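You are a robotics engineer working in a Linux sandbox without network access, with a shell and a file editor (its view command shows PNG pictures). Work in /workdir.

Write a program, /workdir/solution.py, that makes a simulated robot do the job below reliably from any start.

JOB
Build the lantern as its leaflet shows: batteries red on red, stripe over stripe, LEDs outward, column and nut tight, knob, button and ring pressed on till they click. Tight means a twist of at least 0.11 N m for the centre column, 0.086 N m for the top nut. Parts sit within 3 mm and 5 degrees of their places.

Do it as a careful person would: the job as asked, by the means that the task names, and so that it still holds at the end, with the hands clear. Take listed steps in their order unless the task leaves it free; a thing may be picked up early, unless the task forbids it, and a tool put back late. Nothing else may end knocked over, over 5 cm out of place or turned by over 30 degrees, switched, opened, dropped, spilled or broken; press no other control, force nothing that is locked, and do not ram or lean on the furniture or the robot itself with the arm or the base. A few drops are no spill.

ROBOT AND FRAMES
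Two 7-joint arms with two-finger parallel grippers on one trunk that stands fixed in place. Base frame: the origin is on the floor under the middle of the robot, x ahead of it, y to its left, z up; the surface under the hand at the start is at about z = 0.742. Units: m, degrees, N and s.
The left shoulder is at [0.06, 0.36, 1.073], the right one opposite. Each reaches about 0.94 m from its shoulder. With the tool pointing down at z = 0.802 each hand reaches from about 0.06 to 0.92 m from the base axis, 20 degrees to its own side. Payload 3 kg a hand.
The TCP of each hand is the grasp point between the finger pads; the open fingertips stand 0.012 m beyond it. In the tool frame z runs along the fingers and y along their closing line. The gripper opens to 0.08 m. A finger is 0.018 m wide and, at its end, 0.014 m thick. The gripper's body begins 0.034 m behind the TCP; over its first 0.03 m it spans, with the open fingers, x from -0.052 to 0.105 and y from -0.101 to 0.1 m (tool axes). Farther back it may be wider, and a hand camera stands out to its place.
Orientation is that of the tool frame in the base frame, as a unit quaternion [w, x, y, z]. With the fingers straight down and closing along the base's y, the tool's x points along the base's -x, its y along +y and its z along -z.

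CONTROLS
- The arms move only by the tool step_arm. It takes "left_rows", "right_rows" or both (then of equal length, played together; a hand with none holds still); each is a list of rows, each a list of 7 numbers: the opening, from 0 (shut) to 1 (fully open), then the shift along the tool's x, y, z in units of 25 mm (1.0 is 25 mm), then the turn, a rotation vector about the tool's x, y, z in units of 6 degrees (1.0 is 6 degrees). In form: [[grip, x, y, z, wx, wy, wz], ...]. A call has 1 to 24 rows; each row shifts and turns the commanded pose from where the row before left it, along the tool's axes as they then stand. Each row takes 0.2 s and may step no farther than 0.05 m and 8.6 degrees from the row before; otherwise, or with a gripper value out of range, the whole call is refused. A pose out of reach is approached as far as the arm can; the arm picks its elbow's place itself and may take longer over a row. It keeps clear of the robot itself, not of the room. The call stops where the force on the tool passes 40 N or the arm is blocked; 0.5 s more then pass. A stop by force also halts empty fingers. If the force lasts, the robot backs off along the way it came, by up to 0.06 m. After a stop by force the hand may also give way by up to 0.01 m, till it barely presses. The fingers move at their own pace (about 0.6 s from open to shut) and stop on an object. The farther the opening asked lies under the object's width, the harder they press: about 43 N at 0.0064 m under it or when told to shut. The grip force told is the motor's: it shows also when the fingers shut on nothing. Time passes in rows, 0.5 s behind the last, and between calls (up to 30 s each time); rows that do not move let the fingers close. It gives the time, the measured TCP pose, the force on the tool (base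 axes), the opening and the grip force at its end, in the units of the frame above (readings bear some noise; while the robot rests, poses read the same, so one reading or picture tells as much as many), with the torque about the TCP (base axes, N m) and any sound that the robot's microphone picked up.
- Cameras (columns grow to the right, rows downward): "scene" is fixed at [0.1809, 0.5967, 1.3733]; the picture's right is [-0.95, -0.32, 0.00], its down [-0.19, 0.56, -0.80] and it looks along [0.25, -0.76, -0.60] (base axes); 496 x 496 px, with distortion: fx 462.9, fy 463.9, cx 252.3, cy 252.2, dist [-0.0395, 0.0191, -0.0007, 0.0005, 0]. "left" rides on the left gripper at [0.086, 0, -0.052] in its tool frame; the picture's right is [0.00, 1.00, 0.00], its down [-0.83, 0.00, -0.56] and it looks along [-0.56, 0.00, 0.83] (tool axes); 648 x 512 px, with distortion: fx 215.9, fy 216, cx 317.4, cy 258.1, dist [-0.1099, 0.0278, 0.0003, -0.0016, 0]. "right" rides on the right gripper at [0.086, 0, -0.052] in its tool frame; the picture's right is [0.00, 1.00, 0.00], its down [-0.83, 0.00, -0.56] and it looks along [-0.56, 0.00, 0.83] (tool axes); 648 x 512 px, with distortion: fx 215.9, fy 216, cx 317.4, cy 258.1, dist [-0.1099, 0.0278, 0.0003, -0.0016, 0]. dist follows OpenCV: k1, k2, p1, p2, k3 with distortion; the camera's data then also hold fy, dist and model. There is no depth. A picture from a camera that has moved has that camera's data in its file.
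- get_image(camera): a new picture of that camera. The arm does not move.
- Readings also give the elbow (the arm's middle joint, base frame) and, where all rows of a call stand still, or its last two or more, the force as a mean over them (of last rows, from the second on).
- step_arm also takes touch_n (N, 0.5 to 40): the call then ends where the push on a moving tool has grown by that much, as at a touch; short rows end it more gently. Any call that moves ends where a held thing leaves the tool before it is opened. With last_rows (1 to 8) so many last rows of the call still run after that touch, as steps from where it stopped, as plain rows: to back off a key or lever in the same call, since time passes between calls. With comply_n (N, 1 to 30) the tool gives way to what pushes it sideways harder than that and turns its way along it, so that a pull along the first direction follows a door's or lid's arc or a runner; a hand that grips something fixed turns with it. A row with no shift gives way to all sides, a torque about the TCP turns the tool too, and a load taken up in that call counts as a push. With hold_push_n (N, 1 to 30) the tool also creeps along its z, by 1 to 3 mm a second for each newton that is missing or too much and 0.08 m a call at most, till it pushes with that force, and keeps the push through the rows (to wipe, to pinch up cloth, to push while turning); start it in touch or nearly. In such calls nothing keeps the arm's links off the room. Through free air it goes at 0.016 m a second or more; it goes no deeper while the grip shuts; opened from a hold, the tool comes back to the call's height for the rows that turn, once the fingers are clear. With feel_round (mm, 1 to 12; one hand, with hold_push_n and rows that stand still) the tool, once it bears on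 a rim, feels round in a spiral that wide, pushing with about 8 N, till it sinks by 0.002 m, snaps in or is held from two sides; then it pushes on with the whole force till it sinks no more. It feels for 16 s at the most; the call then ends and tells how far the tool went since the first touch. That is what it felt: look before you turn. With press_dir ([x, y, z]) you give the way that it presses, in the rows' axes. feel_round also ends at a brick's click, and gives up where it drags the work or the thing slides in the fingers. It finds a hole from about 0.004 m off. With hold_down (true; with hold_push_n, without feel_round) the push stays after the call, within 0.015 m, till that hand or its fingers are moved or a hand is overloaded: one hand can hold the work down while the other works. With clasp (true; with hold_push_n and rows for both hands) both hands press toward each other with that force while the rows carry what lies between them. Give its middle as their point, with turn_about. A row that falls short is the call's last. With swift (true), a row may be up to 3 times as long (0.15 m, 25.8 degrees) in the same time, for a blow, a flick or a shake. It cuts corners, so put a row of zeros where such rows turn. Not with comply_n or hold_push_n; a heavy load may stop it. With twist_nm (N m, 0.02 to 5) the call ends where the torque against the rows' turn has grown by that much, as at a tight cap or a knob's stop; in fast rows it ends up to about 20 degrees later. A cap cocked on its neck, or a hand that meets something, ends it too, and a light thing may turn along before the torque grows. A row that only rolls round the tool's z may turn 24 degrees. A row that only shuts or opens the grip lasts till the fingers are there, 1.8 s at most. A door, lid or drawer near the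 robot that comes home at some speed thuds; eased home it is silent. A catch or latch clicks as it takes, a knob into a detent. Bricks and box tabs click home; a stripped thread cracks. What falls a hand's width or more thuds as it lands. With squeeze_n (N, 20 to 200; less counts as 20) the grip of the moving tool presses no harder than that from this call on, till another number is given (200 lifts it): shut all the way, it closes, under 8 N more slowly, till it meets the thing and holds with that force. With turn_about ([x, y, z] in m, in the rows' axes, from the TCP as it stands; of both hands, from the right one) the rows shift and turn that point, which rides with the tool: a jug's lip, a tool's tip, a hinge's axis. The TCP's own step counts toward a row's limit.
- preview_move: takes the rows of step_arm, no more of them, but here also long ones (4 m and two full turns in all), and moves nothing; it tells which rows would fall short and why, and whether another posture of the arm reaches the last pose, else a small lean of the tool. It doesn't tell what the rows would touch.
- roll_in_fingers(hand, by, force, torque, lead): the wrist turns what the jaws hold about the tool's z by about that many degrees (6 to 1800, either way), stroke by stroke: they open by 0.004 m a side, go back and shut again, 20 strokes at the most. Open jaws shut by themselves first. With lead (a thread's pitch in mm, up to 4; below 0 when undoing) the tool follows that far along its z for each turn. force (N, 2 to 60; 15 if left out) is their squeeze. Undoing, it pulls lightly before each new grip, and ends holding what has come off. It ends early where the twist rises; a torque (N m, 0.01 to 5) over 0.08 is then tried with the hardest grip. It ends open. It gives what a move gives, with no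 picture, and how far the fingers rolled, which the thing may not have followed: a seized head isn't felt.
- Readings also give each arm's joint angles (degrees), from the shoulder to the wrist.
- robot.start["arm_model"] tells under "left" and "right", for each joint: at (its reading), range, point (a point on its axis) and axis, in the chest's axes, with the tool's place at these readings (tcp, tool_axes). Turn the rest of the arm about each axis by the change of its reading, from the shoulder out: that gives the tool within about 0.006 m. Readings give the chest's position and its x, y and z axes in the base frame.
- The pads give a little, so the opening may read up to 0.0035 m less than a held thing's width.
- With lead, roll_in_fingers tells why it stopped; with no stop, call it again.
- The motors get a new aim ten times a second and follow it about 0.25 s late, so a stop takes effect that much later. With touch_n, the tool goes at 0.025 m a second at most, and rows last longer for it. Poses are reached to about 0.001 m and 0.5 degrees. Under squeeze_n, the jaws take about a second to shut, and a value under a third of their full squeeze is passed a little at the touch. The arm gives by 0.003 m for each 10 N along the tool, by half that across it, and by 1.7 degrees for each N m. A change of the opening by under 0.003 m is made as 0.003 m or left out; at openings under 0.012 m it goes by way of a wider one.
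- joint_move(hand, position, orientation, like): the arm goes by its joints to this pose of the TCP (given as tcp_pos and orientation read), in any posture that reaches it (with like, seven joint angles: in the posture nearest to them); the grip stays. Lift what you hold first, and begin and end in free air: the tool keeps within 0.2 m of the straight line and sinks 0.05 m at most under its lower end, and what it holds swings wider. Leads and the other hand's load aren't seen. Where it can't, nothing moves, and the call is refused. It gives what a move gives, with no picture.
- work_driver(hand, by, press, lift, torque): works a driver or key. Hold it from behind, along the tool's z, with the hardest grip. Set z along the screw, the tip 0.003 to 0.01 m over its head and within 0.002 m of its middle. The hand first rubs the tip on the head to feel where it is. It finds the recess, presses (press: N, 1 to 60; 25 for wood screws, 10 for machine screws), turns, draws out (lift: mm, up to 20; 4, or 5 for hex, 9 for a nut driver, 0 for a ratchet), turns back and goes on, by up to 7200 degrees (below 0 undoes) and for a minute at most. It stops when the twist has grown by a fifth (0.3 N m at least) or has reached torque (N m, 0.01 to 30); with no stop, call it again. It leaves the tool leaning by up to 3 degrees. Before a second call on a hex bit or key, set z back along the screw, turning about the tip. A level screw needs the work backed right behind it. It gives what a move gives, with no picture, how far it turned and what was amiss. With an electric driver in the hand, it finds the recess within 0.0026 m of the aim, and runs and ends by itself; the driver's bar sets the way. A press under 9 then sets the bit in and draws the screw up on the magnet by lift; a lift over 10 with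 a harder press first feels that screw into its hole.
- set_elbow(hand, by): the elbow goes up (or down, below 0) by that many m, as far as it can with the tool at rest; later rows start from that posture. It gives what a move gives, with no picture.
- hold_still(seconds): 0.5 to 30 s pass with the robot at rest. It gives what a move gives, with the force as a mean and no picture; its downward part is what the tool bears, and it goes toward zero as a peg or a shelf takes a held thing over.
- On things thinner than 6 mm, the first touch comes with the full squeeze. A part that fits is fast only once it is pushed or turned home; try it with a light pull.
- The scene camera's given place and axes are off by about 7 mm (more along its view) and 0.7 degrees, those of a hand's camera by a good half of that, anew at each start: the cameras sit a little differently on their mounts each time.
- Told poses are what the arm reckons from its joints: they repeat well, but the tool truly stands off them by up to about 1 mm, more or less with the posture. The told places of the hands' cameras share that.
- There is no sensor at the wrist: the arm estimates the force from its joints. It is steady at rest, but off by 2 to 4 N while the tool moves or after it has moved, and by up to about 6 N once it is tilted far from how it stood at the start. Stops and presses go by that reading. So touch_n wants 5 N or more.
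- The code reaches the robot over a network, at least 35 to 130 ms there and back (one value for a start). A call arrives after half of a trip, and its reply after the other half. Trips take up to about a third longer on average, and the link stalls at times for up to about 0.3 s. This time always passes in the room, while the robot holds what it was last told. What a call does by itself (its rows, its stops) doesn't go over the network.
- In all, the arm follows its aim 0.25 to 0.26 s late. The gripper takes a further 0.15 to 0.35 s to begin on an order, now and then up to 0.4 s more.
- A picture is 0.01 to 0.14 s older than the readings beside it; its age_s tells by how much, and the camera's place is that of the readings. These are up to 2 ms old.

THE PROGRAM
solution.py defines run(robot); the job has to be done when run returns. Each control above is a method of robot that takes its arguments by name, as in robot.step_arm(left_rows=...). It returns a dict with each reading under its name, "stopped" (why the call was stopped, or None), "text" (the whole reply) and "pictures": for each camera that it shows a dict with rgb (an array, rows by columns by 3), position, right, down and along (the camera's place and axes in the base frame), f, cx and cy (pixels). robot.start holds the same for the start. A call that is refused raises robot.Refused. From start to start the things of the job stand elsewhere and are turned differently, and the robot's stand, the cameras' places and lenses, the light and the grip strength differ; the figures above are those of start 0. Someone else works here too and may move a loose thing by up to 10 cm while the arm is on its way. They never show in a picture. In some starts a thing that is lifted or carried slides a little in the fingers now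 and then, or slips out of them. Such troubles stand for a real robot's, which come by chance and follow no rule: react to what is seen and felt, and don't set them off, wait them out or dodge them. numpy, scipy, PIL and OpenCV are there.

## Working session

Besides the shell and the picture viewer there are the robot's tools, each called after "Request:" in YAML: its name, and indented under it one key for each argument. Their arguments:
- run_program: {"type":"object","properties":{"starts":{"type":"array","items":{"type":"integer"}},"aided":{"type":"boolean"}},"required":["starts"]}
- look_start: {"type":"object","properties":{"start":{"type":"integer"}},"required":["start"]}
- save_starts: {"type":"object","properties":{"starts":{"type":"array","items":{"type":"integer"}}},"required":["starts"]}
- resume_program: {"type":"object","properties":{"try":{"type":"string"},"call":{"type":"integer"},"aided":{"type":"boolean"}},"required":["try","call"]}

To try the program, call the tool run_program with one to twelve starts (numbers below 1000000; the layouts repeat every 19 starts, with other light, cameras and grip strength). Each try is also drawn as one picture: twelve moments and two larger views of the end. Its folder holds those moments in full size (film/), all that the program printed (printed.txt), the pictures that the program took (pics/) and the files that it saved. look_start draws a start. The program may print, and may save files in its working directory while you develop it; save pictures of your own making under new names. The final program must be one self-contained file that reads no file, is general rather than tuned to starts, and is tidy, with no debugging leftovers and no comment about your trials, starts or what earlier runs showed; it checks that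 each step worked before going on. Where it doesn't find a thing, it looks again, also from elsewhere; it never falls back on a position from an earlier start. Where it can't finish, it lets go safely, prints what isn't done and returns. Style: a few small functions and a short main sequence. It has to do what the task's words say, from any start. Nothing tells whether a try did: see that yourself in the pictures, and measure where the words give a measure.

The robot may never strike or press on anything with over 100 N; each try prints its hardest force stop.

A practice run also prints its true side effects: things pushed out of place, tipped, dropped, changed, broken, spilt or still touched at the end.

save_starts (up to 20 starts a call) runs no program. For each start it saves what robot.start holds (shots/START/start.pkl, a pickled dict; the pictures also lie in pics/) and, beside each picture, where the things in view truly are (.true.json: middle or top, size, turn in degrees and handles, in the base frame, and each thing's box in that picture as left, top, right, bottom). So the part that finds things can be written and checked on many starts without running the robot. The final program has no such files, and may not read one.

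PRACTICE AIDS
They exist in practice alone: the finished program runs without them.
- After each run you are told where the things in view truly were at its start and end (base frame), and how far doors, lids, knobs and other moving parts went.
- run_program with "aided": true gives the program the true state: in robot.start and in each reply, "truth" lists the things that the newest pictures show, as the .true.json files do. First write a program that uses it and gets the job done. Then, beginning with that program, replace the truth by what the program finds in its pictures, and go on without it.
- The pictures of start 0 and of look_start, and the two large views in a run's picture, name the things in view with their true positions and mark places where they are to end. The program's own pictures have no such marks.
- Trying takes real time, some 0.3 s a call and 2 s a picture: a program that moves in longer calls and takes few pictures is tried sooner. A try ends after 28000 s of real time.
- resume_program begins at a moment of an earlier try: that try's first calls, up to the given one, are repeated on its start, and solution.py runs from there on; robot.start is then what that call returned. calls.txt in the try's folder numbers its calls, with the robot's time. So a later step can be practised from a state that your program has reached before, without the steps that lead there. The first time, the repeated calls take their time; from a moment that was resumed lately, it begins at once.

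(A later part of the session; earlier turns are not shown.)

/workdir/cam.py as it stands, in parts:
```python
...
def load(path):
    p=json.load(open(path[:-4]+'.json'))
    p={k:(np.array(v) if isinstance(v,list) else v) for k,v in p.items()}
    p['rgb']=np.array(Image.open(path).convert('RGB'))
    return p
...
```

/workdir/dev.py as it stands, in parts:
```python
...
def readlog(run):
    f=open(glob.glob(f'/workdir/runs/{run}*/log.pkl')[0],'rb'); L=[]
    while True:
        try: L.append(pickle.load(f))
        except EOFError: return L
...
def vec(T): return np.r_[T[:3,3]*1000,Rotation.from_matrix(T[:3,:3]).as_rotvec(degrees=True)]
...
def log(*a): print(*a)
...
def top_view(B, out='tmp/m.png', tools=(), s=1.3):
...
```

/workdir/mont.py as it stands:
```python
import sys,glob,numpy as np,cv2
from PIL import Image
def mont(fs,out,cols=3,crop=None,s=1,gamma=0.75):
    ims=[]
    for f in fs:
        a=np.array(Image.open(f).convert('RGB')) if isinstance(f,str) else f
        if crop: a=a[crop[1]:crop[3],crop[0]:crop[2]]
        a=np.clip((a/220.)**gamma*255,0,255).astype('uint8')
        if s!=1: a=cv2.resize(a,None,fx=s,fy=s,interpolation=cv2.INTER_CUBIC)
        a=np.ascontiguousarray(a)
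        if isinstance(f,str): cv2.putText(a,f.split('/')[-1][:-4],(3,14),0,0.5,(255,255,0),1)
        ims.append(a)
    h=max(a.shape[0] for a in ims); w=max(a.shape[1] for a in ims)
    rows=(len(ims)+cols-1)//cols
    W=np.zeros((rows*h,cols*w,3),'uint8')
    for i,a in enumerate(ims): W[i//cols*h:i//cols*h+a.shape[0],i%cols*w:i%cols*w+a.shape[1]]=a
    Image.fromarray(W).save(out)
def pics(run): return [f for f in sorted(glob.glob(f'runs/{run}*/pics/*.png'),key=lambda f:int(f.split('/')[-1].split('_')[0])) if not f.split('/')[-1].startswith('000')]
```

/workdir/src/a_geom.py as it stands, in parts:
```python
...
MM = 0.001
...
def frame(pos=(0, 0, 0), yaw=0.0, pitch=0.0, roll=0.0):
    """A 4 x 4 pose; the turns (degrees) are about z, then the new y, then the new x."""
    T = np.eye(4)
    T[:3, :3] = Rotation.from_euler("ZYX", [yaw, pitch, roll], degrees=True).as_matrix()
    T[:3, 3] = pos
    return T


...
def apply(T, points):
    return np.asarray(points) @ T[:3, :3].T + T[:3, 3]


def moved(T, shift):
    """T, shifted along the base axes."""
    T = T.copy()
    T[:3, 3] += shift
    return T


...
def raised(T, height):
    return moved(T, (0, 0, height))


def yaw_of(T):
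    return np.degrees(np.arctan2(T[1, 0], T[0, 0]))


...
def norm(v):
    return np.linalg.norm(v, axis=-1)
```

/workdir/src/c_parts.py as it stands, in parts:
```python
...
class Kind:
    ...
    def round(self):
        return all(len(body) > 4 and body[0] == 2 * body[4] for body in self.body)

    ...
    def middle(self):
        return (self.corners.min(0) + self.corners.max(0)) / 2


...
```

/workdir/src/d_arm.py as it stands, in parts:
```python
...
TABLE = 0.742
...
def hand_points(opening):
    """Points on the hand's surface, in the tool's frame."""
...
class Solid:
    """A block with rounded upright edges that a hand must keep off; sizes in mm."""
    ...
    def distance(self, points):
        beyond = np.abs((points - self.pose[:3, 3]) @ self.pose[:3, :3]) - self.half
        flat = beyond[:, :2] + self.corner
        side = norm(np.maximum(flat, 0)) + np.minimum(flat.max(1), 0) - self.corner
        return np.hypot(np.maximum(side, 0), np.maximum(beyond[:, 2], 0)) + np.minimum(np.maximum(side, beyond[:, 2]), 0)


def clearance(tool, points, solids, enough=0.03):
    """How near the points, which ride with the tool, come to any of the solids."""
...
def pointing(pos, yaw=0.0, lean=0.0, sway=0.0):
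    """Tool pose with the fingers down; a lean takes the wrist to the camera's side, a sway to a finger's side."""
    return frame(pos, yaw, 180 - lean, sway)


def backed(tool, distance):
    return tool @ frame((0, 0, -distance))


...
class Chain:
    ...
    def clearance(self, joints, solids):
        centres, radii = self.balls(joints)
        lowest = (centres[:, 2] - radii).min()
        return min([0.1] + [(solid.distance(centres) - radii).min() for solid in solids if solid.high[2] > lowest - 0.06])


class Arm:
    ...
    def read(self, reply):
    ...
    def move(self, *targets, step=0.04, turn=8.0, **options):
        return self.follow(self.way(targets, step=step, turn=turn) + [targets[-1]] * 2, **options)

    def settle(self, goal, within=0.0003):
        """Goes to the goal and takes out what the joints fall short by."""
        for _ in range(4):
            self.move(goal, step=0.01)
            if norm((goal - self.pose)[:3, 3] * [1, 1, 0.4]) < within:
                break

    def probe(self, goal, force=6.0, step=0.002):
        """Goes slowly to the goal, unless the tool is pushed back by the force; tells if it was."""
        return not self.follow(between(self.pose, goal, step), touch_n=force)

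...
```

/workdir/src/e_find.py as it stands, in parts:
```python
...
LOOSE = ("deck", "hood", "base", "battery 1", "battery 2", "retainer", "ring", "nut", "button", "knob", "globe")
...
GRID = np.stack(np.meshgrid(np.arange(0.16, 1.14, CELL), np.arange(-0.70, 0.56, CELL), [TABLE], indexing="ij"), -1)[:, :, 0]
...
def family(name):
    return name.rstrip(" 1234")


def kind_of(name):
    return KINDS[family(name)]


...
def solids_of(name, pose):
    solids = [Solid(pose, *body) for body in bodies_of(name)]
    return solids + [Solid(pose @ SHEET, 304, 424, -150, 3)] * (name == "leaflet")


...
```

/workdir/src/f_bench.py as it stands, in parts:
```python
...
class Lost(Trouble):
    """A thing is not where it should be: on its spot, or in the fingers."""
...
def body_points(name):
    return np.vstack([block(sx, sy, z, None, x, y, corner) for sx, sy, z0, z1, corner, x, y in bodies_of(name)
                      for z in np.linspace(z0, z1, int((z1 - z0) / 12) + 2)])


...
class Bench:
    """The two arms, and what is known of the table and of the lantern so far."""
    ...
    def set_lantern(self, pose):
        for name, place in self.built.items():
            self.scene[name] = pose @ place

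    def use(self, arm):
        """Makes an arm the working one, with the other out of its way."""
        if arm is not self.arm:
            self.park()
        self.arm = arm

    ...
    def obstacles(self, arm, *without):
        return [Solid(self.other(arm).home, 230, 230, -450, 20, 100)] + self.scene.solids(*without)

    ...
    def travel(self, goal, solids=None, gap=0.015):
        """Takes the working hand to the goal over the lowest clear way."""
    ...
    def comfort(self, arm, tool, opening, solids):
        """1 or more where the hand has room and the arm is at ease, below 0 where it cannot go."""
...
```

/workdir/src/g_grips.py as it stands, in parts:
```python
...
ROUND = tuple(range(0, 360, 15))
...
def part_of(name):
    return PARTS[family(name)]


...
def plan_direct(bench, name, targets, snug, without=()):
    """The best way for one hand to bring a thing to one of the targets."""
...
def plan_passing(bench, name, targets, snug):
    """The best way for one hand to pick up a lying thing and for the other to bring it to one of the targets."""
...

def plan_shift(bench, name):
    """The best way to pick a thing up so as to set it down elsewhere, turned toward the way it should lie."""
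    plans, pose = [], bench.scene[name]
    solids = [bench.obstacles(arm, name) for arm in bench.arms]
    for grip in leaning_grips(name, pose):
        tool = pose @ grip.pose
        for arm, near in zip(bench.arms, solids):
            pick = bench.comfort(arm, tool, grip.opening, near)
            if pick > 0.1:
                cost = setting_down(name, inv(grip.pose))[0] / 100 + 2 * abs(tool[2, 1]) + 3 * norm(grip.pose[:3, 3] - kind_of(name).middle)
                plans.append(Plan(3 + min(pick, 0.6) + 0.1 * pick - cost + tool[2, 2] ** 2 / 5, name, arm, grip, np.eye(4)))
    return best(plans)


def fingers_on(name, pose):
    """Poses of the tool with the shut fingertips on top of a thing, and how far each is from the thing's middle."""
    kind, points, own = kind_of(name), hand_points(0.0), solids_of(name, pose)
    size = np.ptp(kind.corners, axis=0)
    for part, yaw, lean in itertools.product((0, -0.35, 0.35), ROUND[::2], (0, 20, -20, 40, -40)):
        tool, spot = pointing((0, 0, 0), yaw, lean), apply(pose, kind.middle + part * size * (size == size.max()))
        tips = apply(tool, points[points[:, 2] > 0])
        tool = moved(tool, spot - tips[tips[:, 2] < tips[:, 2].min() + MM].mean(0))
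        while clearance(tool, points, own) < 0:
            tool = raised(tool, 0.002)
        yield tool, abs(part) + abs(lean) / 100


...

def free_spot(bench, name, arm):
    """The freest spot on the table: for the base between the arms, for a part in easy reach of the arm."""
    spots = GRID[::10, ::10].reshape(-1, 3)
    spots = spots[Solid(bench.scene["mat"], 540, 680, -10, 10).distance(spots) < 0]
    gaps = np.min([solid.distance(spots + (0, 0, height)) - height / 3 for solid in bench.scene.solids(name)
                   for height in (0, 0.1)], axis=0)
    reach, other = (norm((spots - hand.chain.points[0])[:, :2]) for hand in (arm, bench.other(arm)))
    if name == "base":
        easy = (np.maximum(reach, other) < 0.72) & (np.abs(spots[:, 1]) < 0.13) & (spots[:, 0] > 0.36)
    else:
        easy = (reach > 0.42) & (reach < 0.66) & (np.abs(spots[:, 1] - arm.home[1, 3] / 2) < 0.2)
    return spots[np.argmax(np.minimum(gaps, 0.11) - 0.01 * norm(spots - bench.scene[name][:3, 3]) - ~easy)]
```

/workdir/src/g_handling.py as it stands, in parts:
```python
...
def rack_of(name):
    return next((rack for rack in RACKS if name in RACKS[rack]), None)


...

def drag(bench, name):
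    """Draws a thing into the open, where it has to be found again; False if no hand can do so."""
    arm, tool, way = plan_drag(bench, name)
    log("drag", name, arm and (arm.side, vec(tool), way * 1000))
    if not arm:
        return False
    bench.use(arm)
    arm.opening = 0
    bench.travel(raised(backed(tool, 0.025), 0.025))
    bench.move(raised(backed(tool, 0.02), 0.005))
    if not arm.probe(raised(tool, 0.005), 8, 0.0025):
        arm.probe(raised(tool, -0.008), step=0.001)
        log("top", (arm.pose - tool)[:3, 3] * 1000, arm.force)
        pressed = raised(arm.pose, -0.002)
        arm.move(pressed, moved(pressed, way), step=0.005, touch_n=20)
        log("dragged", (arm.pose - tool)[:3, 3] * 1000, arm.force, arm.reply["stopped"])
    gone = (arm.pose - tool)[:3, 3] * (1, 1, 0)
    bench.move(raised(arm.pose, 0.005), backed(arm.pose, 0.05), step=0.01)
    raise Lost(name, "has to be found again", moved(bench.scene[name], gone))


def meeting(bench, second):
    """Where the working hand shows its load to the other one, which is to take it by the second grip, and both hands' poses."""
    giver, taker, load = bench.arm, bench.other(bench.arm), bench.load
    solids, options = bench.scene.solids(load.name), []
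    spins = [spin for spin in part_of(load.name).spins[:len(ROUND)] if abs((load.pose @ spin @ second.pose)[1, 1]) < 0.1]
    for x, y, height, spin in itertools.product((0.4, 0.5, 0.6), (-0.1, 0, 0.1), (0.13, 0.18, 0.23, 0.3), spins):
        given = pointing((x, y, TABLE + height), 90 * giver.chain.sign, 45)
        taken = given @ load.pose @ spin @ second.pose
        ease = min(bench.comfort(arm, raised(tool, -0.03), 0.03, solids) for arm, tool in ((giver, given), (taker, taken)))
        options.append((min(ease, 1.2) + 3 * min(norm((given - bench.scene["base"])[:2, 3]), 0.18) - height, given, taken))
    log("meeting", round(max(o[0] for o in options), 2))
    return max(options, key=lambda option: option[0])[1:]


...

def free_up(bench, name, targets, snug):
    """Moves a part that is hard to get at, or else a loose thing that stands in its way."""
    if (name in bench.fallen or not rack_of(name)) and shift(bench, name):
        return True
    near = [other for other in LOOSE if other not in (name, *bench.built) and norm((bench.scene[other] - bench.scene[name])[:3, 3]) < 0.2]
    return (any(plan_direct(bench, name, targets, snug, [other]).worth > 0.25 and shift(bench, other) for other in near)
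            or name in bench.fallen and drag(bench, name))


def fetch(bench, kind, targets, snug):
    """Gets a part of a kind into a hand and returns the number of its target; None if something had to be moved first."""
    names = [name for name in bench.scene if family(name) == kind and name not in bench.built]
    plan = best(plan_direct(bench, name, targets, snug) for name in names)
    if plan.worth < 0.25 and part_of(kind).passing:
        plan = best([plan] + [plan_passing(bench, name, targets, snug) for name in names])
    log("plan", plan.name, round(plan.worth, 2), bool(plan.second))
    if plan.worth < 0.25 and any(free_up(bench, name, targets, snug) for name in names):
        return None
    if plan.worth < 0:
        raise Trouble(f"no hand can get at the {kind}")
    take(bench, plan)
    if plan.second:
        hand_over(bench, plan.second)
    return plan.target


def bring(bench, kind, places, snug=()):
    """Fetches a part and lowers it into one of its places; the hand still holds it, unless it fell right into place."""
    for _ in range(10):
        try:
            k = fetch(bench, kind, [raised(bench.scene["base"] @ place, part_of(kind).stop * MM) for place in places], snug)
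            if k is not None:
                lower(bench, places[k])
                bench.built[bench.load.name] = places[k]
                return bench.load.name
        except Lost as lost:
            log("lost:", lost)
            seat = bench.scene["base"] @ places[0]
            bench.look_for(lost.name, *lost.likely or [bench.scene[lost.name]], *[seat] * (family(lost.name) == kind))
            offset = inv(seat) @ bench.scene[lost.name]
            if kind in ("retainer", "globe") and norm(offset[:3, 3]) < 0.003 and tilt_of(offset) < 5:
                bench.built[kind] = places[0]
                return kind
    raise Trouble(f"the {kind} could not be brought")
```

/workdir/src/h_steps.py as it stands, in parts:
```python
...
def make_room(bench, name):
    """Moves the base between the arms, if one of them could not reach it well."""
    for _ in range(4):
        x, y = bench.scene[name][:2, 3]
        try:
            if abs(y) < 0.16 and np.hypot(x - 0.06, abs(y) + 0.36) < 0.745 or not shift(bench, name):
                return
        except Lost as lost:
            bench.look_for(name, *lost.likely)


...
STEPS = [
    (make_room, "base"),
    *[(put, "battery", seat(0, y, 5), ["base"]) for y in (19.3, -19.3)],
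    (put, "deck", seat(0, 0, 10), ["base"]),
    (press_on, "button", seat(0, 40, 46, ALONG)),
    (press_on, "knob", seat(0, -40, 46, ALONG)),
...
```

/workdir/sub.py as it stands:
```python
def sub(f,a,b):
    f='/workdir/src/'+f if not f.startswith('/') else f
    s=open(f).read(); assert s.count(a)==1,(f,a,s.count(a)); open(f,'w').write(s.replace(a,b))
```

Request:
resume_program:
  try: "029_start38"
  call: 245
  aided: true

```text
start 38: the program ran to its end; ended at 926 s after 202 calls; force stops 0; side effects: none; picture: runs/033_start38/film.png
truly, at the start (base frame, m): lantern base middle [0.55, -0.152, 0.752], turned 22.0 degrees; battery middle [0.348, -0.056, 0.759], turned -165.0 degrees; battery middle [0.427, -0.167, 0.759], turned -133.0 degrees; lantern deck middle [0.337, 0.119, 0.768], turned 37.0 degrees; led board middle [0.591, 0.168, 0.783], turned -90.0 degrees; led board middle [0.589, 0.126, 0.783], turned -90.0 degrees; led board middle [0.589, 0.084, 0.783], turned -90.0 degrees; led board middle [0.589, 0.042, 0.783], turned -90.0 degrees; guard rod middle [0.615, -0.31, 0.794], turned -90.0 degrees; guard rod middle [0.615, -0.352, 0.794], turned -90.0 degrees; guard rod middle [0.615, -0.394, 0.794], turned -90.0 degrees; guard rod middle [0.615, -0.436, 0.794], turned -90.0 degrees; board retainer middle [0.349, -0.345, 0.749], turned 29.0 degrees; clear globe middle [0.532, -0.536, 0.788], turned 29.0 degrees; lantern hood middle [0.501, -0.361, 0.756], turned -159.0 degrees; dimmer knob middle [0.49, 0.056, 0.749], turned -153.0 degrees
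truly, at the end (base frame, m): lantern base middle [0.551, -0.153, 0.752], turned 22.0 degrees; lantern deck middle [0.551, -0.153, 0.778], turned 22.0 degrees; led board middle [0.537, -0.158, 0.827], turned -69.0 degrees; led board middle [0.556, -0.165, 0.827], turned 22.0 degrees; led board middle [0.546, -0.139, 0.827], turned -158.0 degrees; led board middle [0.565, -0.147, 0.827], turned 112.0 degrees; guard rod middle [0.615, -0.31, 0.794], turned -90.0 degrees; guard rod middle [0.615, -0.352, 0.794], turned -90.0 degrees; guard rod middle [0.615, -0.394, 0.794], turned -90.0 degrees; guard rod middle [0.615, -0.436, 0.794], turned -90.0 degrees; board retainer middle [0.349, -0.345, 0.749], turned 29.0 degrees; clear globe middle [0.532, -0.536, 0.788], turned 29.0 degrees; lantern hood middle [0.501, -0.361, 0.756], turned -159.0 degrees; dimmer knob middle [0.566, -0.19, 0.795], turned 154.0 degrees; switch button middle [0.536, -0.116, 0.795], turned 63.0 degrees; centre column middle [0.615, -0.482, 0.836], turned -90.0 degrees
ALL DONE
```

```bash
cd /workdir; cat runs/033_start38/dev.txt | grep -v "^swing\|^  now" | cut -c1-250
```

```text
plan board 3 -0.84 False
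shift board 3 -1.0 None
drag board 3 ('right', array([542.36, -79.74, 760.08, 132.41, -76.45,  48.19]), array([-98.99,  98.99,   0.  ]))
top [-1.36  0.44 -0.88] [1.7 1.5 1.4]
dragged [-100.36   98.54   -2.58] [ 3.4 -3.8  5.1] None
lost: the board 3 has to be found again
flat? 271 276 534
look for board 3 [0.47 0.04] 3 0.52 (array([ 571.97,  -61.28,  742.8 ,  109.22,   31.23, -109.22]), array([542.26, -79.78, 743.1 ]), 90)
plan board 3 -0.84 False
shift board 3 -1.0 None
drag board 3 ('right', array([541.85, -79.07, 760.08, 132.41, -76.45,  48.19]), array([-98.99,  98.99,   0.  ]))
top [ 0.55 -0.43 -0.88] [ 1.2 -0.3  1.5]
dragged [-99.45  97.87  -2.48] [ 2.2 -1.1  2.9] None
lost: the board 3 has to be found again
flat? 275 281 541
look for board 3 [0.47 0.04] 3 0.52 (array([ 570.87,  -60.64,  742.8 ,  109.22,   31.23, -109.22]), array([541.16, -79.14, 743.1 ]), 90)
plan board 3 -0.84 False
shift board 3 -1.0 None
drag board 3 ('right', array([540.75, -78.43, 760.08, 132.41, -76.45,  48.19]), array([-98.99,  98.99,   0.  ]))
top [-0.25  0.33 -0.68] [-1.   1.2  0.4]
dragged [-100.15   98.03   -2.38] [ 2.7 -3.1  4.5] None
lost: the board 3 has to be found again
flat? 274 277 538
look for board 3 [0.47 0.04] 3 0.52 (array([ 570.13,  -59.83,  742.8 ,  109.53,   30.8 , -109.53]), array([540.26, -78.07, 743.1 ]), 90)
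plan board 3 -0.84 False
shift board 3 -1.0 None
drag board 3 ('left', array([542.44, -81.84, 759.45,  81.04, 140.36, -14.29]), array([-98.99,  98.99,   0.  ]))
top [-0.34  0.24 -1.25] [-0.1  1.2  1.6]
dragged [-97.74 100.14  -2.95] [ 1.7 -0.9  5.2] None
lost: the board 3 has to be found again
flat? 279 282 545
look for board 3 [0.47 0.04] 3 0.52 (array([ 568.72,  -58.83,  742.8 ,  109.46,   30.9 , -109.46]), array([538.89, -77.13, 743.1 ]), 90)
plan board 3 -0.84 False
shift board 3 -1.0 None
drag board 3 ('left', array([541.06, -80.9 , 759.45,  81.04, 140.36, -14.29]), array([-98.99,  98.99,   0.  ]))
top [ 0.34  0.6  -1.35] [-0.2  1.2  2. ]
dragged [-97.56 100.2   -2.85] [ 2.  -1.4  6. ] None
lost: the board 3 has to be found again
flat? 275 279 544
look for board 3 [0.47 0.04] 3 0.51 (array([ 565.08,  -53.75,  742.8 ,  108.74,   31.87, -108.74]), array([535.61, -72.64, 743.1 ]), 90)
plan board 3 -0.84 False
shift board 3 -1.0 None
drag board 3 ('left', array([535.61, -76.99, 759.45, 116.4 , 116.4 , -20.53]), array([-86.6,  50. ,   0. ]))
top [ 0.39 -0.01 -1.15] [-0.5  0.9  0.6]
dragged [-85.31  48.39  -3.05] [ 0.5 -0.4  1.4] None
lost: the board 3 has to be found again
flat? 281 282 521
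look for board 3 [ 0.48 -0.01] 3 0.54 (array([ 532.29,  -33.47,  742.8 ,  108.66,   31.99, -108.66]), array([502.88, -52.43, 743.1 ]), 90)
plan board 3 -0.84 False
shift board 3 3.89 (array([-11.2 ,   0.  ,  35.  , -69.28,  69.28, -69.28]), np.float64(0.0))
floor [-0.08 -0.17  0.3 ] [-0.3  0.   1.3]
gripped board 3 left 68.8 [ 502.9   -52.6   754.3   -86.1  -157.81   -0.18] [ 27.9  41.2  14.4 111.7 -19.4  29.6  -1.3] 819.6
table board 3 [440.06   0.11 754.   -90.   155.88   0.  ] [ 0.54 -0.11  0.2 ]
lost: the board 3 has to be found again
flat? 270 271 511
look for board 3 [0.41 0.02] 3 0.53 (array([410.11,  17.57, 742.8 ,  23.76,  87.7 , -23.76]), array([440.32,  -0.09, 743.1 ]), 90)
plan board 3 1.24 True
floor [-0.   -0.43  0.5 ] [-0.7 -0.1  0.7]
gripped board 3 left 12.9 [435.8    2.1  754.4   47.   173.76   0.36] [ 43.3  31.1   0.2 130.8  -0.8  18.2  14. ] 873.7
meeting 1.61
gripped board 3 right 1.6 [398.8  -31.5  888.1    0.72 166.28  68.31] [ 15.3   5.2  24.3 147.1  96.   31.  -48.6] 895.8
handed [399.4    0.5  871.6  100.87 100.56 -41.8 ] [-36.4  45.   64.9 152.5 -19.6 -10.2 -55.6] [-0.3  2.3 -0.6] [-0.3 -1.7  0.8] 0.0129 None
lantern deck [-0.   -0.04 -0.02] 0.82
lower board 3 [0. 0.] True high 0.5 [-0.13  0.28] [-0.6 -1.   0.3] [  6.9  18.6  16.9 130.8 -10.3  31.8   9.9]
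   truth [('ern base', [551, -153], 22.0, 0, 0), ('ed board', [537, -158], -69.0, 0, 50), ('ed board', [556, -165], 22.0, 4, 50), ('ed board', [546, -139], -158.0, 0, 50), ('ed board', [565, -147], 112.0, 0, 50), ('retainer', [349, -345], 29.0, 0, 0)
== state board 4 call 445 t 920 cpu 39
```

```bash
cd /workdir && cp -r src old/src_033 && python3 - <<'E'
s=open('src/g_grips.py').read()
a=s.index('def fingers_on('); b=s.index('def free_spot(')
s=s[:a]+'''def push_ways(bench, name):
    """Shifts along which a thing slides freely to where it has more room, best first."""
    pose, kind, others, ways = bench.scene[name], kind_of(name), bench.scene.solids(name), []
    body, along = apply(pose, body_points(name)), pose[:3, np.argmax(np.ptp(kind.corners, axis=0))]
    for angle, length in itertools.product(ROUND[::6 if np.ptp(kind.corners) > 0.06 else 2], (0.03, 0.06, 0.09, 0.12)):
        shift = frame(yaw=angle + np.degrees(np.arctan2(along[1], along[0])))[:3, 0] * length
        rooms = [clearance(frame(part * shift), body, others, 0.03) for part in np.linspace(0, 1, 9)]
        if min(rooms) > min(rooms[0], 0.002) - 0.003 and Solid(bench.scene["mat"], 640, 800, -10, 300).distance(body + shift).max() < 0:
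            around = clearance(frame(shift + (0, 0, 0.04)), apply(pose, [kind.middle]), others, 0.11)
            ways.append((rooms[-1] + around - length / 10, shift))
    return [shift for _, shift in sorted(ways, key=lambda way: -way[0])]


def plan_push(bench, name):
    """The best way to push a thing into the open with the shut fingertips: the arm, the tool's first pose and its shift."""
    pose, points = bench.scene[name], hand_points(0.0)
    own, solids = solids_of(name, pose), {arm: bench.obstacles(arm, name) for arm in bench.arms}
    for shift in push_ways(bench, name):
        options, way = [], shift / norm(shift)
        for turn, lean, sway in itertools.product(ROUND[::2], (0, 15, -15, 30, -30, 45, -45), (0, 18, -18)):
            tool = pointing((0, 0, 0), turn + np.degrees(np.arctan2(way[1], way[0])), lean, sway)
            tips = apply(tool, points[points[:, 2] > 0])
            tips = tips[tips[:, 2] < tips[:, 2].min() + MM]
            reach = np.ptp(apply(pose, body_points(name)) @ way) / 2 + np.ptp(tips @ way) / 2
            tool = moved(tool, (*apply(pose, kind_of(name).middle)[:2], TABLE) - (*tips.mean(0)[:2], tips[:, 2].min()) - reach * way)
            while clearance(tool, points, own) < 0.003:
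                tool = moved(tool, -0.003 * way)
            for arm in bench.arms:
                eases = list(itertools.takewhile(lambda ease: ease > 0.15, (
                    bench.comfort(arm, moved(tool, part * shift), 0, solids[arm]) for part in np.linspace(0, 1, 5))))
                if len(eases) == 5:
                    options.append((min(*eases, 0.6) + min(np.ptp(np.cross(tips, way)[:, 2]), 0.015) * 30 - abs(lean) / 200, arm, tool))
        if options:
            return *max(options, key=lambda option: option[0])[1:], shift
    return None, None, None


'''+s[b:]
open('src/g_grips.py','w').write(s)
s=open('src/g_handling.py').read()
a=s.index('def drag('); b=s.index('def meeting(')
s=s[:a]+'''def push(bench, name):
    """Pushes a thing into the open, where it has to be found again; False if no hand can do so."""
    arm, tool, way = plan_push(bench, name)
    log("push", name, arm and (arm.side, vec(tool), way * 1000))
    if not arm:
        return False
    bench.use(arm)
    arm.opening = 0
    bench.travel(raised(backed(tool, 0.025), 0.025))
    bench.move(backed(tool, 0.025))
    if not arm.probe(raised(tool, 0.004), 8, 0.0025):
        arm.settle(raised(tool, 0.004), 0.0008)
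        arm.probe(raised(tool, -0.004), step=0.001)
        log("floor", (arm.pose - tool)[:3, 3] * 1000, arm.force)
        arm.probe(moved(raised(tool, (arm.pose - tool)[2, 3] - 0.0003), way), 12, 0.004)
        log("pushed", (arm.pose - tool)[:3, 3] * 1000, arm.force, arm.reply["stopped"])
    gone = (arm.pose - tool)[:3, 3] * (1, 1, 0)
    bench.move(moved(arm.pose, -0.003 * way / norm(way)), backed(arm.pose, 0.05), step=0.01)
    raise Lost(name, "has to be found again", moved(bench.scene[name], gone))


'''+s[b:]
s=s.replace('and drag(bench, name)','and push(bench, name)')
open('src/g_handling.py','w').write(s)
E
cat > cover.py <<'E'
"""offline: how often can a randomly fallen part be got at"""
from dev import *
import dev, collections
dev.log=lambda *a:None
START=readlog('011')[0][2]
class R: start=START
def staged(f, kind, rng):
    S0,M=pickle.load(open(f,'rb')); B=Bench(R); B.scene.update(S0)
    if any(n not in B.scene for n in LOOSE): return None
    x,y=B.scene['base'][:2,3]
    if not (abs(y)<0.16 and np.hypot(x-0.06,abs(y)+0.36)<0.745): B.scene['base']=frame(free_spot(B,'base',B.arms[0]),yaw_of(B.scene['base']))
    ks=[k for k,s in enumerate(STEPS) if s[1]==kind]; k=rng.choice(ks)
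    for s in STEPS[1:k]:
        n=next(n for n in B.scene if family(n)==s[1] and n not in B.built); B.built[n]=s[2][0]
    B.set_lantern(B.scene['base'])
    st=STEPS[k]; name=next(n for n in B.scene if family(n)==kind and n not in B.built)
    return B,name,st
def drop(B,name,rng):
    kind=kind_of(name); others=B.scene.solids(name)
    for _ in range(200):
        t=rng.uniform()**1.5; c=B.scene[name][:3,3]*(1-t)+B.scene['base'][:3,3]*t+rng.normal(0,0.045,3)*[1,1,0]
        long=kind.middle[2]>0.03
        side=frame(pitch=90*rng.choice([1,-1])) if long else [np.eye(4),frame(pitch=90),frame(roll=90),frame(roll=180)][rng.integers(4)]
        if family(name)=='ring': side=frame(roll=99.5)
        if family(name) in('nut','retainer','deck','hood'): side=[np.eye(4),frame(roll=180)][rng.integers(2)]
        P=frame(yaw=rng.uniform(0,360))@side; P=moved(P,c-apply(P,kind.middle)); P=raised(P,TABLE-apply(P,kind.corners)[:,2].min())
        d=frame(yaw=rng.uniform(0,360))[:3,0]*0.002
        for _ in range(15):
            if clearance(P,body_points(name),others)>0 and Solid(B.scene['mat'],700,900,-10,300).distance(apply(P,kind.corners)).max()<0: return P
            P=moved(P,d)
def one(job):
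    f,kind,seed=job; rng=np.random.default_rng(seed); got=staged(f,kind,rng)
    if not got: return None
    B,name,st=got; B.scene[name]=drop(B,name,rng); B.fallen.add(name); t0=time.time()
    snug=st[3] if len(st)>3 else ['deck'] if st[0] is press_on else []
    hist=[]
    for _ in range(4):
        targets=[raised(B.scene['base']@p,part_of(kind).stop*MM) for p in st[2]]
        if plan_direct(B,name,targets,snug).worth>=0.25: hist.append('direct'); break
        if part_of(kind).passing and plan_passing(B,name,targets,snug).worth>=0.25: hist.append('pass'); break
        if plan_shift(B,name).worth>0: hist.append('shift'); break
        a,tool,way=plan_push(B,name)
        if not a: hist.append('NONE'); top_view(B,f'tmp/none_{kind}_{seed}.png',s=0.5); break
        hist.append('push'); B.scene[name]=moved(B.scene[name],way)
    return kind,'>'.join(hist),seed,time.time()-t0
if __name__=='__main__':
    from multiprocessing import Pool
    import os
    cv2.setNumThreads(1); os.system('rm -f tmp/none_*')
    F=sorted(glob.glob('tmp/det_*.pkl')); N=int(sys.argv[1])
    with Pool(2) as P: res=[r for r in P.map(one,[(F[i%len(F)],k,i) for k in sys.argv[2:] for i in range(N)],1) if r]
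    for k in sys.argv[2:]: print(k,collections.Counter(r[1] for r in res if r[0]==k).most_common(),'max %.0fs'%max(r[3] for r in res if r[0]==k))
E
time timeout 570 python3 cover.py 72 board rod column
```

```text
multiprocessing.pool.RemoteTraceback: 
"""
Traceback (most recent call last):
  File "/workdir/cover.py", line 42, in one
    a,tool,way=plan_push(B,name)
               ~~~~~~~~~^^^^^^^^
  File "/workdir/src/g_grips.py", line 186, in plan_push
    tool = moved(tool, (*apply(pose, kind_of(name).middle)[:2], TABLE) - (*tips.mean(0)[:2], tips[:, 2].min()) - reach * way)
                       ~~~~~~~~~~~~~~~~~~~~~~~~~~~~~~~~~~~~~~~~~~~~~~~~^~~~~~~~~~~~~~~~~~~~~~~~~~~~~~~~~~~~~~~
TypeError: unsupported operand type(s) for -: 'tuple' and 'tuple'
"""

The above exception was the direct cause of the following exception:

Traceback (most recent call last):
  File "/workdir/cover.py", line 51, in <module>
    with Pool(2) as P: res=[r for r in P.map(one,[(F[i%len(F)],k,i) for k in sys.argv[2:] for i in range(N)],1) if r]
                                       ~~~~~^^^^^^^^^^^^^^^^^^^^^^^^^^^^^^^^^^^^^^^^^^^^^^^^^^^^^^^^^^^^^^^^^^^
TypeError: unsupported operand type(s) for -: 'tuple' and 'tuple'

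real	0m34.876s
user	1m8.001s
sys	0m0.128s
```

```bash
cd /workdir && python3 - <<'E'
from sub import sub
sub('g_grips.py','''tool = moved(tool, (*apply(pose, kind_of(name).middle)[:2], TABLE) - (*tips.mean(0)[:2], tips[:, 2].min()) - reach * way)''','''tool = moved(tool, (*(apply(pose, kind_of(name).middle) - tips.mean(0) - reach * way)[:2], TABLE - tips[:, 2].min()))''')
E
time timeout 570 python3 cover.py 72 board rod column
```

```text
board [('shift', 26), ('pass', 15), ('NONE', 4), ('push>pass', 4), ('push>shift', 3), ('push>NONE', 2)] max 36s
rod [('shift', 19), ('pass', 18), ('NONE', 7), ('push>shift', 4), ('push>push>NONE', 3), ('push>push>push>push', 2), ('push>NONE', 1)] max 84s
column [('shift', 37), ('pass', 14), ('push>shift', 1), ('push>push>NONE', 1), ('NONE', 1)] max 27s
real	3m59.458s
user	7m54.802s
sys	0m0.123s
```

```bash
cd /workdir && python3 - <<'E'
from mont import *
fs=sorted(glob.glob('tmp/none_*.png')); mont(fs,'tmp/m.png',4,gamma=1,crop=(0,50,450,300),s=0.85)
E
```

```text
(no output)
```

View /workdir/tmp/m.png

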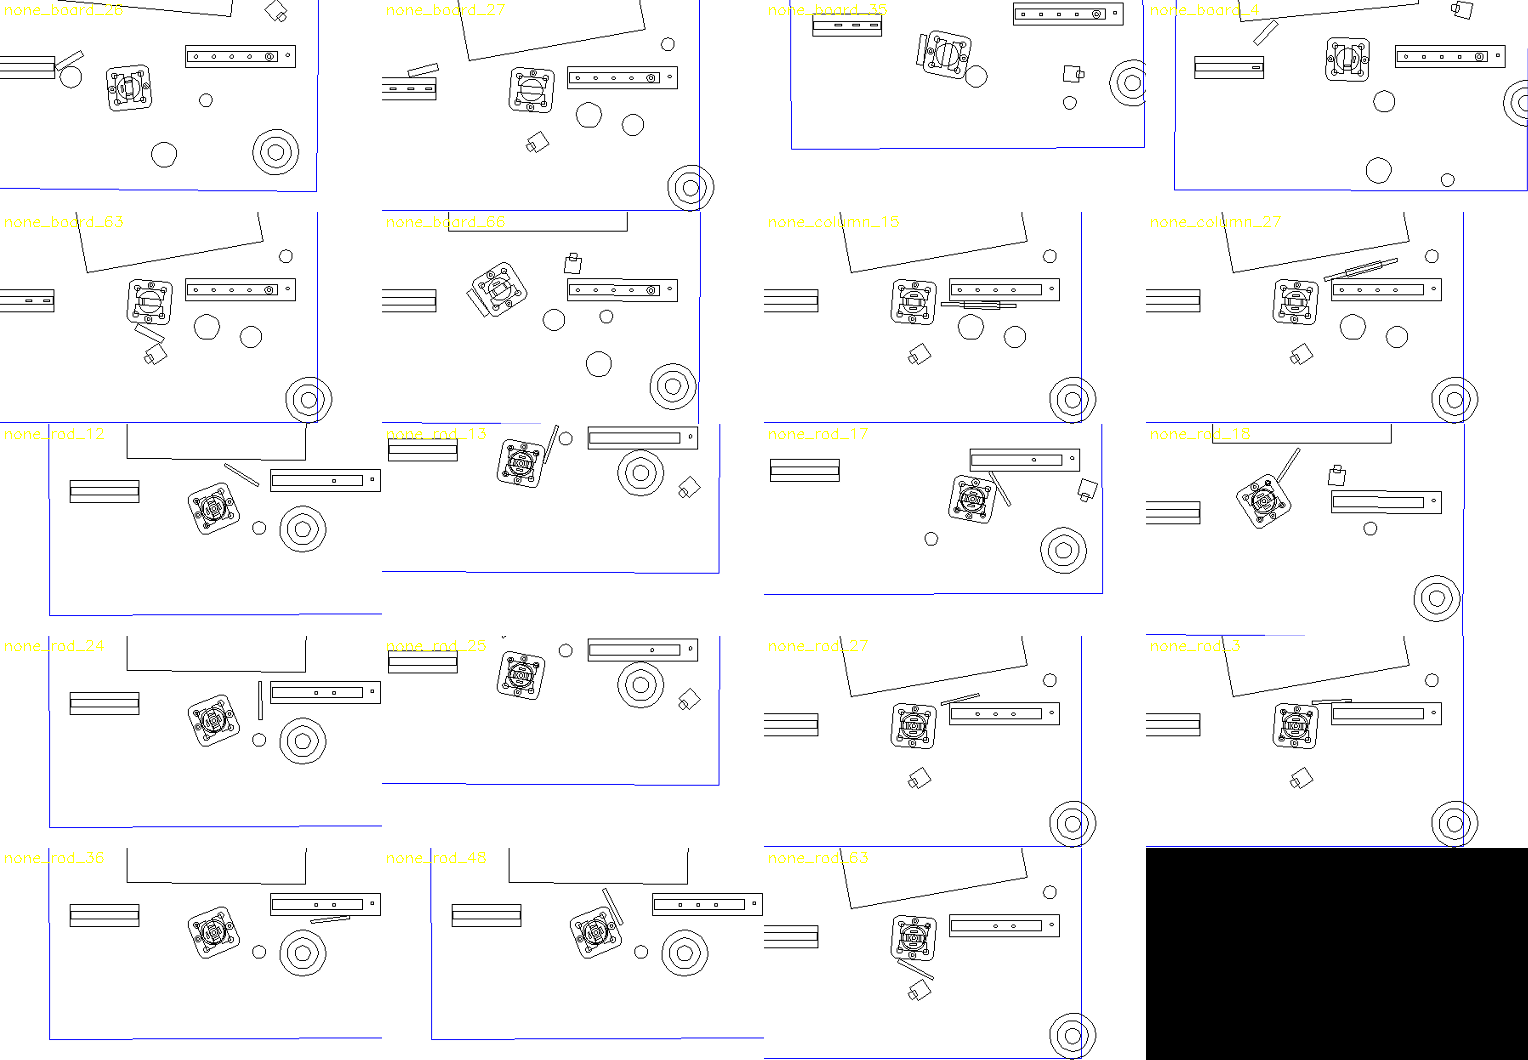

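```bash
cd /workdir && python3 - <<'E'
from sub import sub
sub('g_grips.py','''def plan_shift(bench, name):''','''def plan_shift(bench, name, without=()):''')
sub('g_grips.py','''    solids = [bench.obstacles(arm, name) for arm in bench.arms]
    for grip in leaning''','''    solids = [bench.obstacles(arm, name, *without) for arm in bench.arms]
    for grip in leaning''')
s=open('src/g_grips.py').read()
a=s.index('def plan_push(')
s=s[:a]+'''def pushers(name, pose, way):
    """Tool poses with the shut fingertips just behind a thing that is to be pushed along a way, and how good each is."""
    points, own, body = hand_points(0.0), solids_of(name, pose), apply(pose, kind_of(name).corners)
    across, floor = np.cross(way, (0, 0, 1)), max(TABLE, body[:, 2].min())
    for turn, lean, sway in itertools.product(ROUND[::2], (0, 15, -15, 30, -30, 45, -45), (0, 18, -18)):
        tool = pointing((0, 0, 0), turn + np.degrees(np.arctan2(way[1], way[0])), lean, sway)
        tips = apply(tool, points[points[:, 2] > 0])
        low = tips[tips[:, 2] < tips[:, 2].min() + max(MM, (body[:, 2].max() - floor) / 2)]
        spare, reach = np.ptp(low @ across) / 2, (np.ptp(body @ way) + np.ptp(low @ way)) / 2
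        for aside in (0, spare, -spare):
            spot = apply(pose, kind_of(name).middle) - low.mean(0) - reach * way + aside * across
            start = moved(tool, (*spot[:2], floor - tips[:, 2].min()))
            while clearance(start, points, own) < 0.003:
                start = moved(start, -0.003 * way)
            yield start, 60 * min(spare - abs(aside), 0.007) - abs(lean) / 200 - abs(np.sin(np.radians(2 * turn))) / 4


def plan_push(bench, name):
    """The best way to push a thing into the open: the arm, the tool's first pose and its shift."""
    solids = {arm: bench.obstacles(arm, name) for arm in bench.arms}
    for shift, least in itertools.product(push_ways(bench, name), (0.5, 0.15)):
        for tool, _ in sorted(pushers(name, bench.scene[name], shift / norm(shift)), key=lambda option: -option[1]):
            for arm in bench.arms:
                if all(bench.comfort(arm, moved(tool, part * shift), 0, solids[arm]) > least for part in np.linspace(0, 1, 5)):
                    return arm, tool, shift
    return None, None, None


def gaps(solids, spots):
    return np.min([solid.distance(spots + (0, 0, height)) - height / 3 for solid in solids for height in (0, 0.1)], axis=0)


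def free_spot(bench, name, arm):
    """The freest spot on the table: for the base between the arms and well off the racks, for a part in easy reach of the arm."""
    scene = bench.scene
    spots = np.vstack([GRID[::10, ::10].reshape(-1, 3), scene[name][:3, 3]])
    spots = spots[Solid(scene["mat"], 540, 680, -10, 10).distance(spots) < 0]
    worth = np.minimum(gaps(scene.solids(name), spots), 0.11) - 0.01 * norm(spots - scene[name][:3, 3])
    reach, other = (norm((spots - hand.chain.points[0])[:, :2]) for hand in (arm, bench.other(arm)))
    if name == "base":
        worth = np.minimum(worth, 0.085) + np.minimum(gaps(scene.solids(*LOOSE), spots), 0.15) / 4 - 0.05 * np.abs(spots[:, 1])
        easy = (np.maximum(reach, other) < 0.72) & (np.abs(spots[:, 1]) < 0.15) & (spots[:, 0] > 0.37)
    else:
        easy = (reach > 0.42) & (reach < 0.66) & (np.abs(spots[:, 1] - arm.home[1, 3] / 2) < 0.2)
    return spots[np.argmax(worth - ~easy)]
'''
open('src/g_grips.py','w').write(s)
s=open('src/g_handling.py').read()
a=s.index('def free_up('); b=s.index('def fetch(')
s=s[:a]+'''def free_up(bench, name, targets, snug):
    """Moves a part that is hard to get at, or else a loose thing that stands in its way; False if nothing can be moved."""
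    scene, racked = bench.scene, rack_of(name) and name not in bench.fallen
    if not racked and shift(bench, name):
        return True
    loose = [other for other in LOOSE if other not in (name, *bench.built)]
    plan = plan_direct(bench, name, targets, snug, loose) if racked else plan_shift(bench, name, loose)
    if plan.worth > 0.25 and loose:
        hand = scene[name] @ plan.spin @ plan.grip.pose, hand_points(round(plan.grip.opening, 3))
        if shift(bench, min(loose, key=lambda other: clearance(*hand, solids_of(other, scene[other]), 0.1))):
            return True
    return not racked and push(bench, name)


'''+s[b:]
open('src/g_handling.py','w').write(s)
sub('g_handling.py','''def fetch(bench, kind, targets, snug):''','''def fetch(bench, kind, targets, snug, enough):''')
sub('g_handling.py','''    if plan.worth < 0.25 and part_of(kind).passing:''','''    if plan.worth < enough and part_of(kind).passing:''')
sub('g_handling.py','''    if plan.worth < 0.25 and any(free_up''','''    if plan.worth < enough and any(free_up''')
sub('g_handling.py','''    for _ in range(10):
        try:
            k = fetch(bench, kind, [raised(bench.scene["base"] @ place, part_of(kind).stop * MM) for place in places], snug)
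''','''    for attempt in range(14):
        try:
            targets = [raised(bench.scene["base"] @ place, part_of(kind).stop * MM) for place in places]
            k = fetch(bench, kind, targets, snug, 0.25 if attempt < 5 else 0.05)
''')
sub('h_steps.py','''    """Moves the base between the arms, if one of them could not reach it well."""
    for _ in range(4):
        x, y = bench.scene[name][:2, 3]
        try:
            if abs(y) < 0.16 and np.hypot(x - 0.06, abs(y) + 0.36) < 0.745 or not shift(bench, name):
                return
''','''    """Moves the base to where both arms reach it well and there is room all round."""
    for _ in range(4):
        try:
            if norm(free_spot(bench, name, bench.arm) - bench.scene[name][:3, 3]) < 0.05 or not shift(bench, name):
                return
''')
sub('/workdir/cover.py','''    x,y=B.scene['base'][:2,3]
    if not (abs(y)<0.16 and np.hypot(x-0.06,abs(y)+0.36)<0.745): B''','''    if norm(free_spot(B,'base',B.arm)-B.scene['base'][:3,3])>0.05: B''')
sub('/workdir/cover.py','''        a,tool,way=plan_push''','''        loose=[o for o in LOOSE if o not in (name,*B.built)]
        if plan_shift(B,name,loose).worth>0.25: hist.append('clear'); break
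        a,tool,way=plan_push''')
sub('/workdir/cover.py','''    if any(n not in B.scene for n in LOOSE): return None
''','''    for n in LOOSE: B.scene.setdefault(n,frame((0.73,-0.5,TABLE)))
''')
E
python3 - <<'E'
from cover import *
for f in sorted(glob.glob('tmp/det_*.pkl')):
    S0,M=pickle.load(open(f,'rb')); B=Bench(R); B.scene.update(S0)
    s=free_spot(B,'base',B.arm); print(f[-11:-4],B.scene['base'][:2,3],s[:2],gaps(B.scene.solids('base'),s[None]),gaps(B.scene.solids(*[n for n in LOOSE]),s[None]),round(plan_shift(B,'base').worth,2), 'mat front',apply(B.scene['mat'],[-.333,0,0])[0].round(3))
E
time timeout 560 python3 cover.py 72 board rod
```

```text
start19 [ 0.55 -0.15] [ 0.48 -0.04] [0.08] [0.1] 3.78 mat front 0.301
start20 [0.66 0.02] [0.66 0.02] [0.1] [0.14] 3.79 mat front 0.4
start21 [0.54 0.05] [0.5  0.06] [0.09] [0.16] 3.78 mat front 0.302
start22 [ 0.54 -0.  ] [0.5  0.04] [0.08] [0.12] 3.78 mat front 0.254
start23 [ 0.61 -0.12] [ 0.52 -0.08] [0.09] [0.15] 3.79 mat front 0.302
start24 [ 0.57 -0.14] [ 0.42 -0.14] [0.1] [0.2] 3.78 mat front 0.349
start25 [0.57 0.07] [0.58 0.06] [0.09] [0.12] 3.79 mat front 0.25
start26 [ 0.48 -0.25] [ 0.38 -0.12] [0.09] [0.22] 3.78 mat front 0.302
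start27 [ 0.42 -0.29] [ 0.38 -0.06] [0.1] [0.15] 3.76 mat front 0.246
start28 [ 0.61 -0.04] [0.5 0. ] [0.09] [0.18] 3.79 mat front 0.35
start30 [ 0.5  -0.04] [0.46 0.04] [0.09] [0.17] 3.78 mat front 0.301
start35 [ 0.71 -0.13] [ 0.62 -0.08] [0.06] [0.15] 3.79 mat front 0.4
real	9m20.009s
user	0m0.554s
sys	0m0.068s
```

```bash
cd /workdir && pkill -f cover.py; python3 - <<'E'
from sub import sub
s=open('src/g_grips.py').read()
a=s.index('def plan_push('); b=s.index('def gaps(')
s=s[:a]+'''def plan_push(bench, name):
    """The best way to push a thing into the open: the arm, the tool's first pose and its shift."""
    others, points = bench.scene.solids(name), hand_points(0.0)

    @functools.cache
    def starts(*way):
        return [(tool, good) for tool, good in pushers(name, bench.scene[name], np.array(way)) if clearance(tool, points, others, 0.003) > MM]

    for shift in push_ways(bench, name):
        stages = np.linspace(0, 1, 5)[:, None] * shift
        options = [(good + 100 * room, tool) for tool, good in starts(*(shift / norm(shift)).round(6))
                   if (room := min(clearance(moved(tool, stage), points, others, 0.005) for stage in stages)) > MM]
        for (_, tool), arm in itertools.product(sorted(options, key=lambda option: -option[0])[:60], bench.arms):
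            if all(bench.comfort(arm, moved(tool, stage), 0, bench.obstacles(arm, name)) > 0.15 for stage in stages[::2]):
                return arm, tool, shift
    return None, None, None


'''+s[b:]
open('src/g_grips.py','w').write(s)
sub('g_grips.py','''easy = (np.maximum(reach, other) < 0.72) & (np.abs(spots[:, 1]) < 0.15) & (spots[:, 0] > 0.37)''','''easy = (np.maximum(reach, other) < 0.72) & (np.abs(spots[:, 1]) < 0.15) & (spots[:, 0] > max(0.37, scene["mat"][0, 3] - 0.22))''')
sub('/workdir/cover.py',"    return kind,'>'","    print(kind,seed,hist,'%.0fs'%(time.time()-t0),file=sys.stderr,flush=True)\n    return kind,'>'")
E
time timeout 560 python3 cover.py 72 board rod 2>tmp/cover.txt; grep push tmp/cover.txt; grep NONE tmp/cover.txt
```

```text
board [('shift', 37), ('pass', 20), ('clear', 6), ('push>shift', 5), ('push>push>push>push', 3), ('push>pass', 1)] max 35s
rod [('shift', 32), ('pass', 32), ('NONE', 2), ('clear', 1), ('push>shift', 1), ('push>push>push>push', 1), ('push>NONE', 1), ('push>clear', 1), ('push>pass', 1)] max 17s
board 0 ['push', 'shift'] 6s
board 4 ['push', 'push', 'push', 'push'] 13s
board 23 ['push', 'shift'] 8s
board 27 ['push', 'shift'] 3s
board 42 ['push', 'pass'] 2s
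board 43 ['push', 'shift'] 3s
board 60 ['push', 'shift'] 4s
board 35 ['push', 'push', 'push', 'push'] 35s
board 66 ['push', 'push', 'push', 'push'] 33s
rod 26 ['push', 'shift'] 5s
rod 27 ['push', 'push', 'push', 'push'] 8s
rod 56 ['push', 'clear'] 2s
rod 61 ['push', 'pass'] 2s
rod 37 ['push', 'NONE'] 17s
rod 18 ['NONE'] 2s
rod 25 ['NONE'] 8s
rod 37 ['push', 'NONE'] 17s
real	1m33.342s
user	3m2.718s
sys	0m0.193s
```

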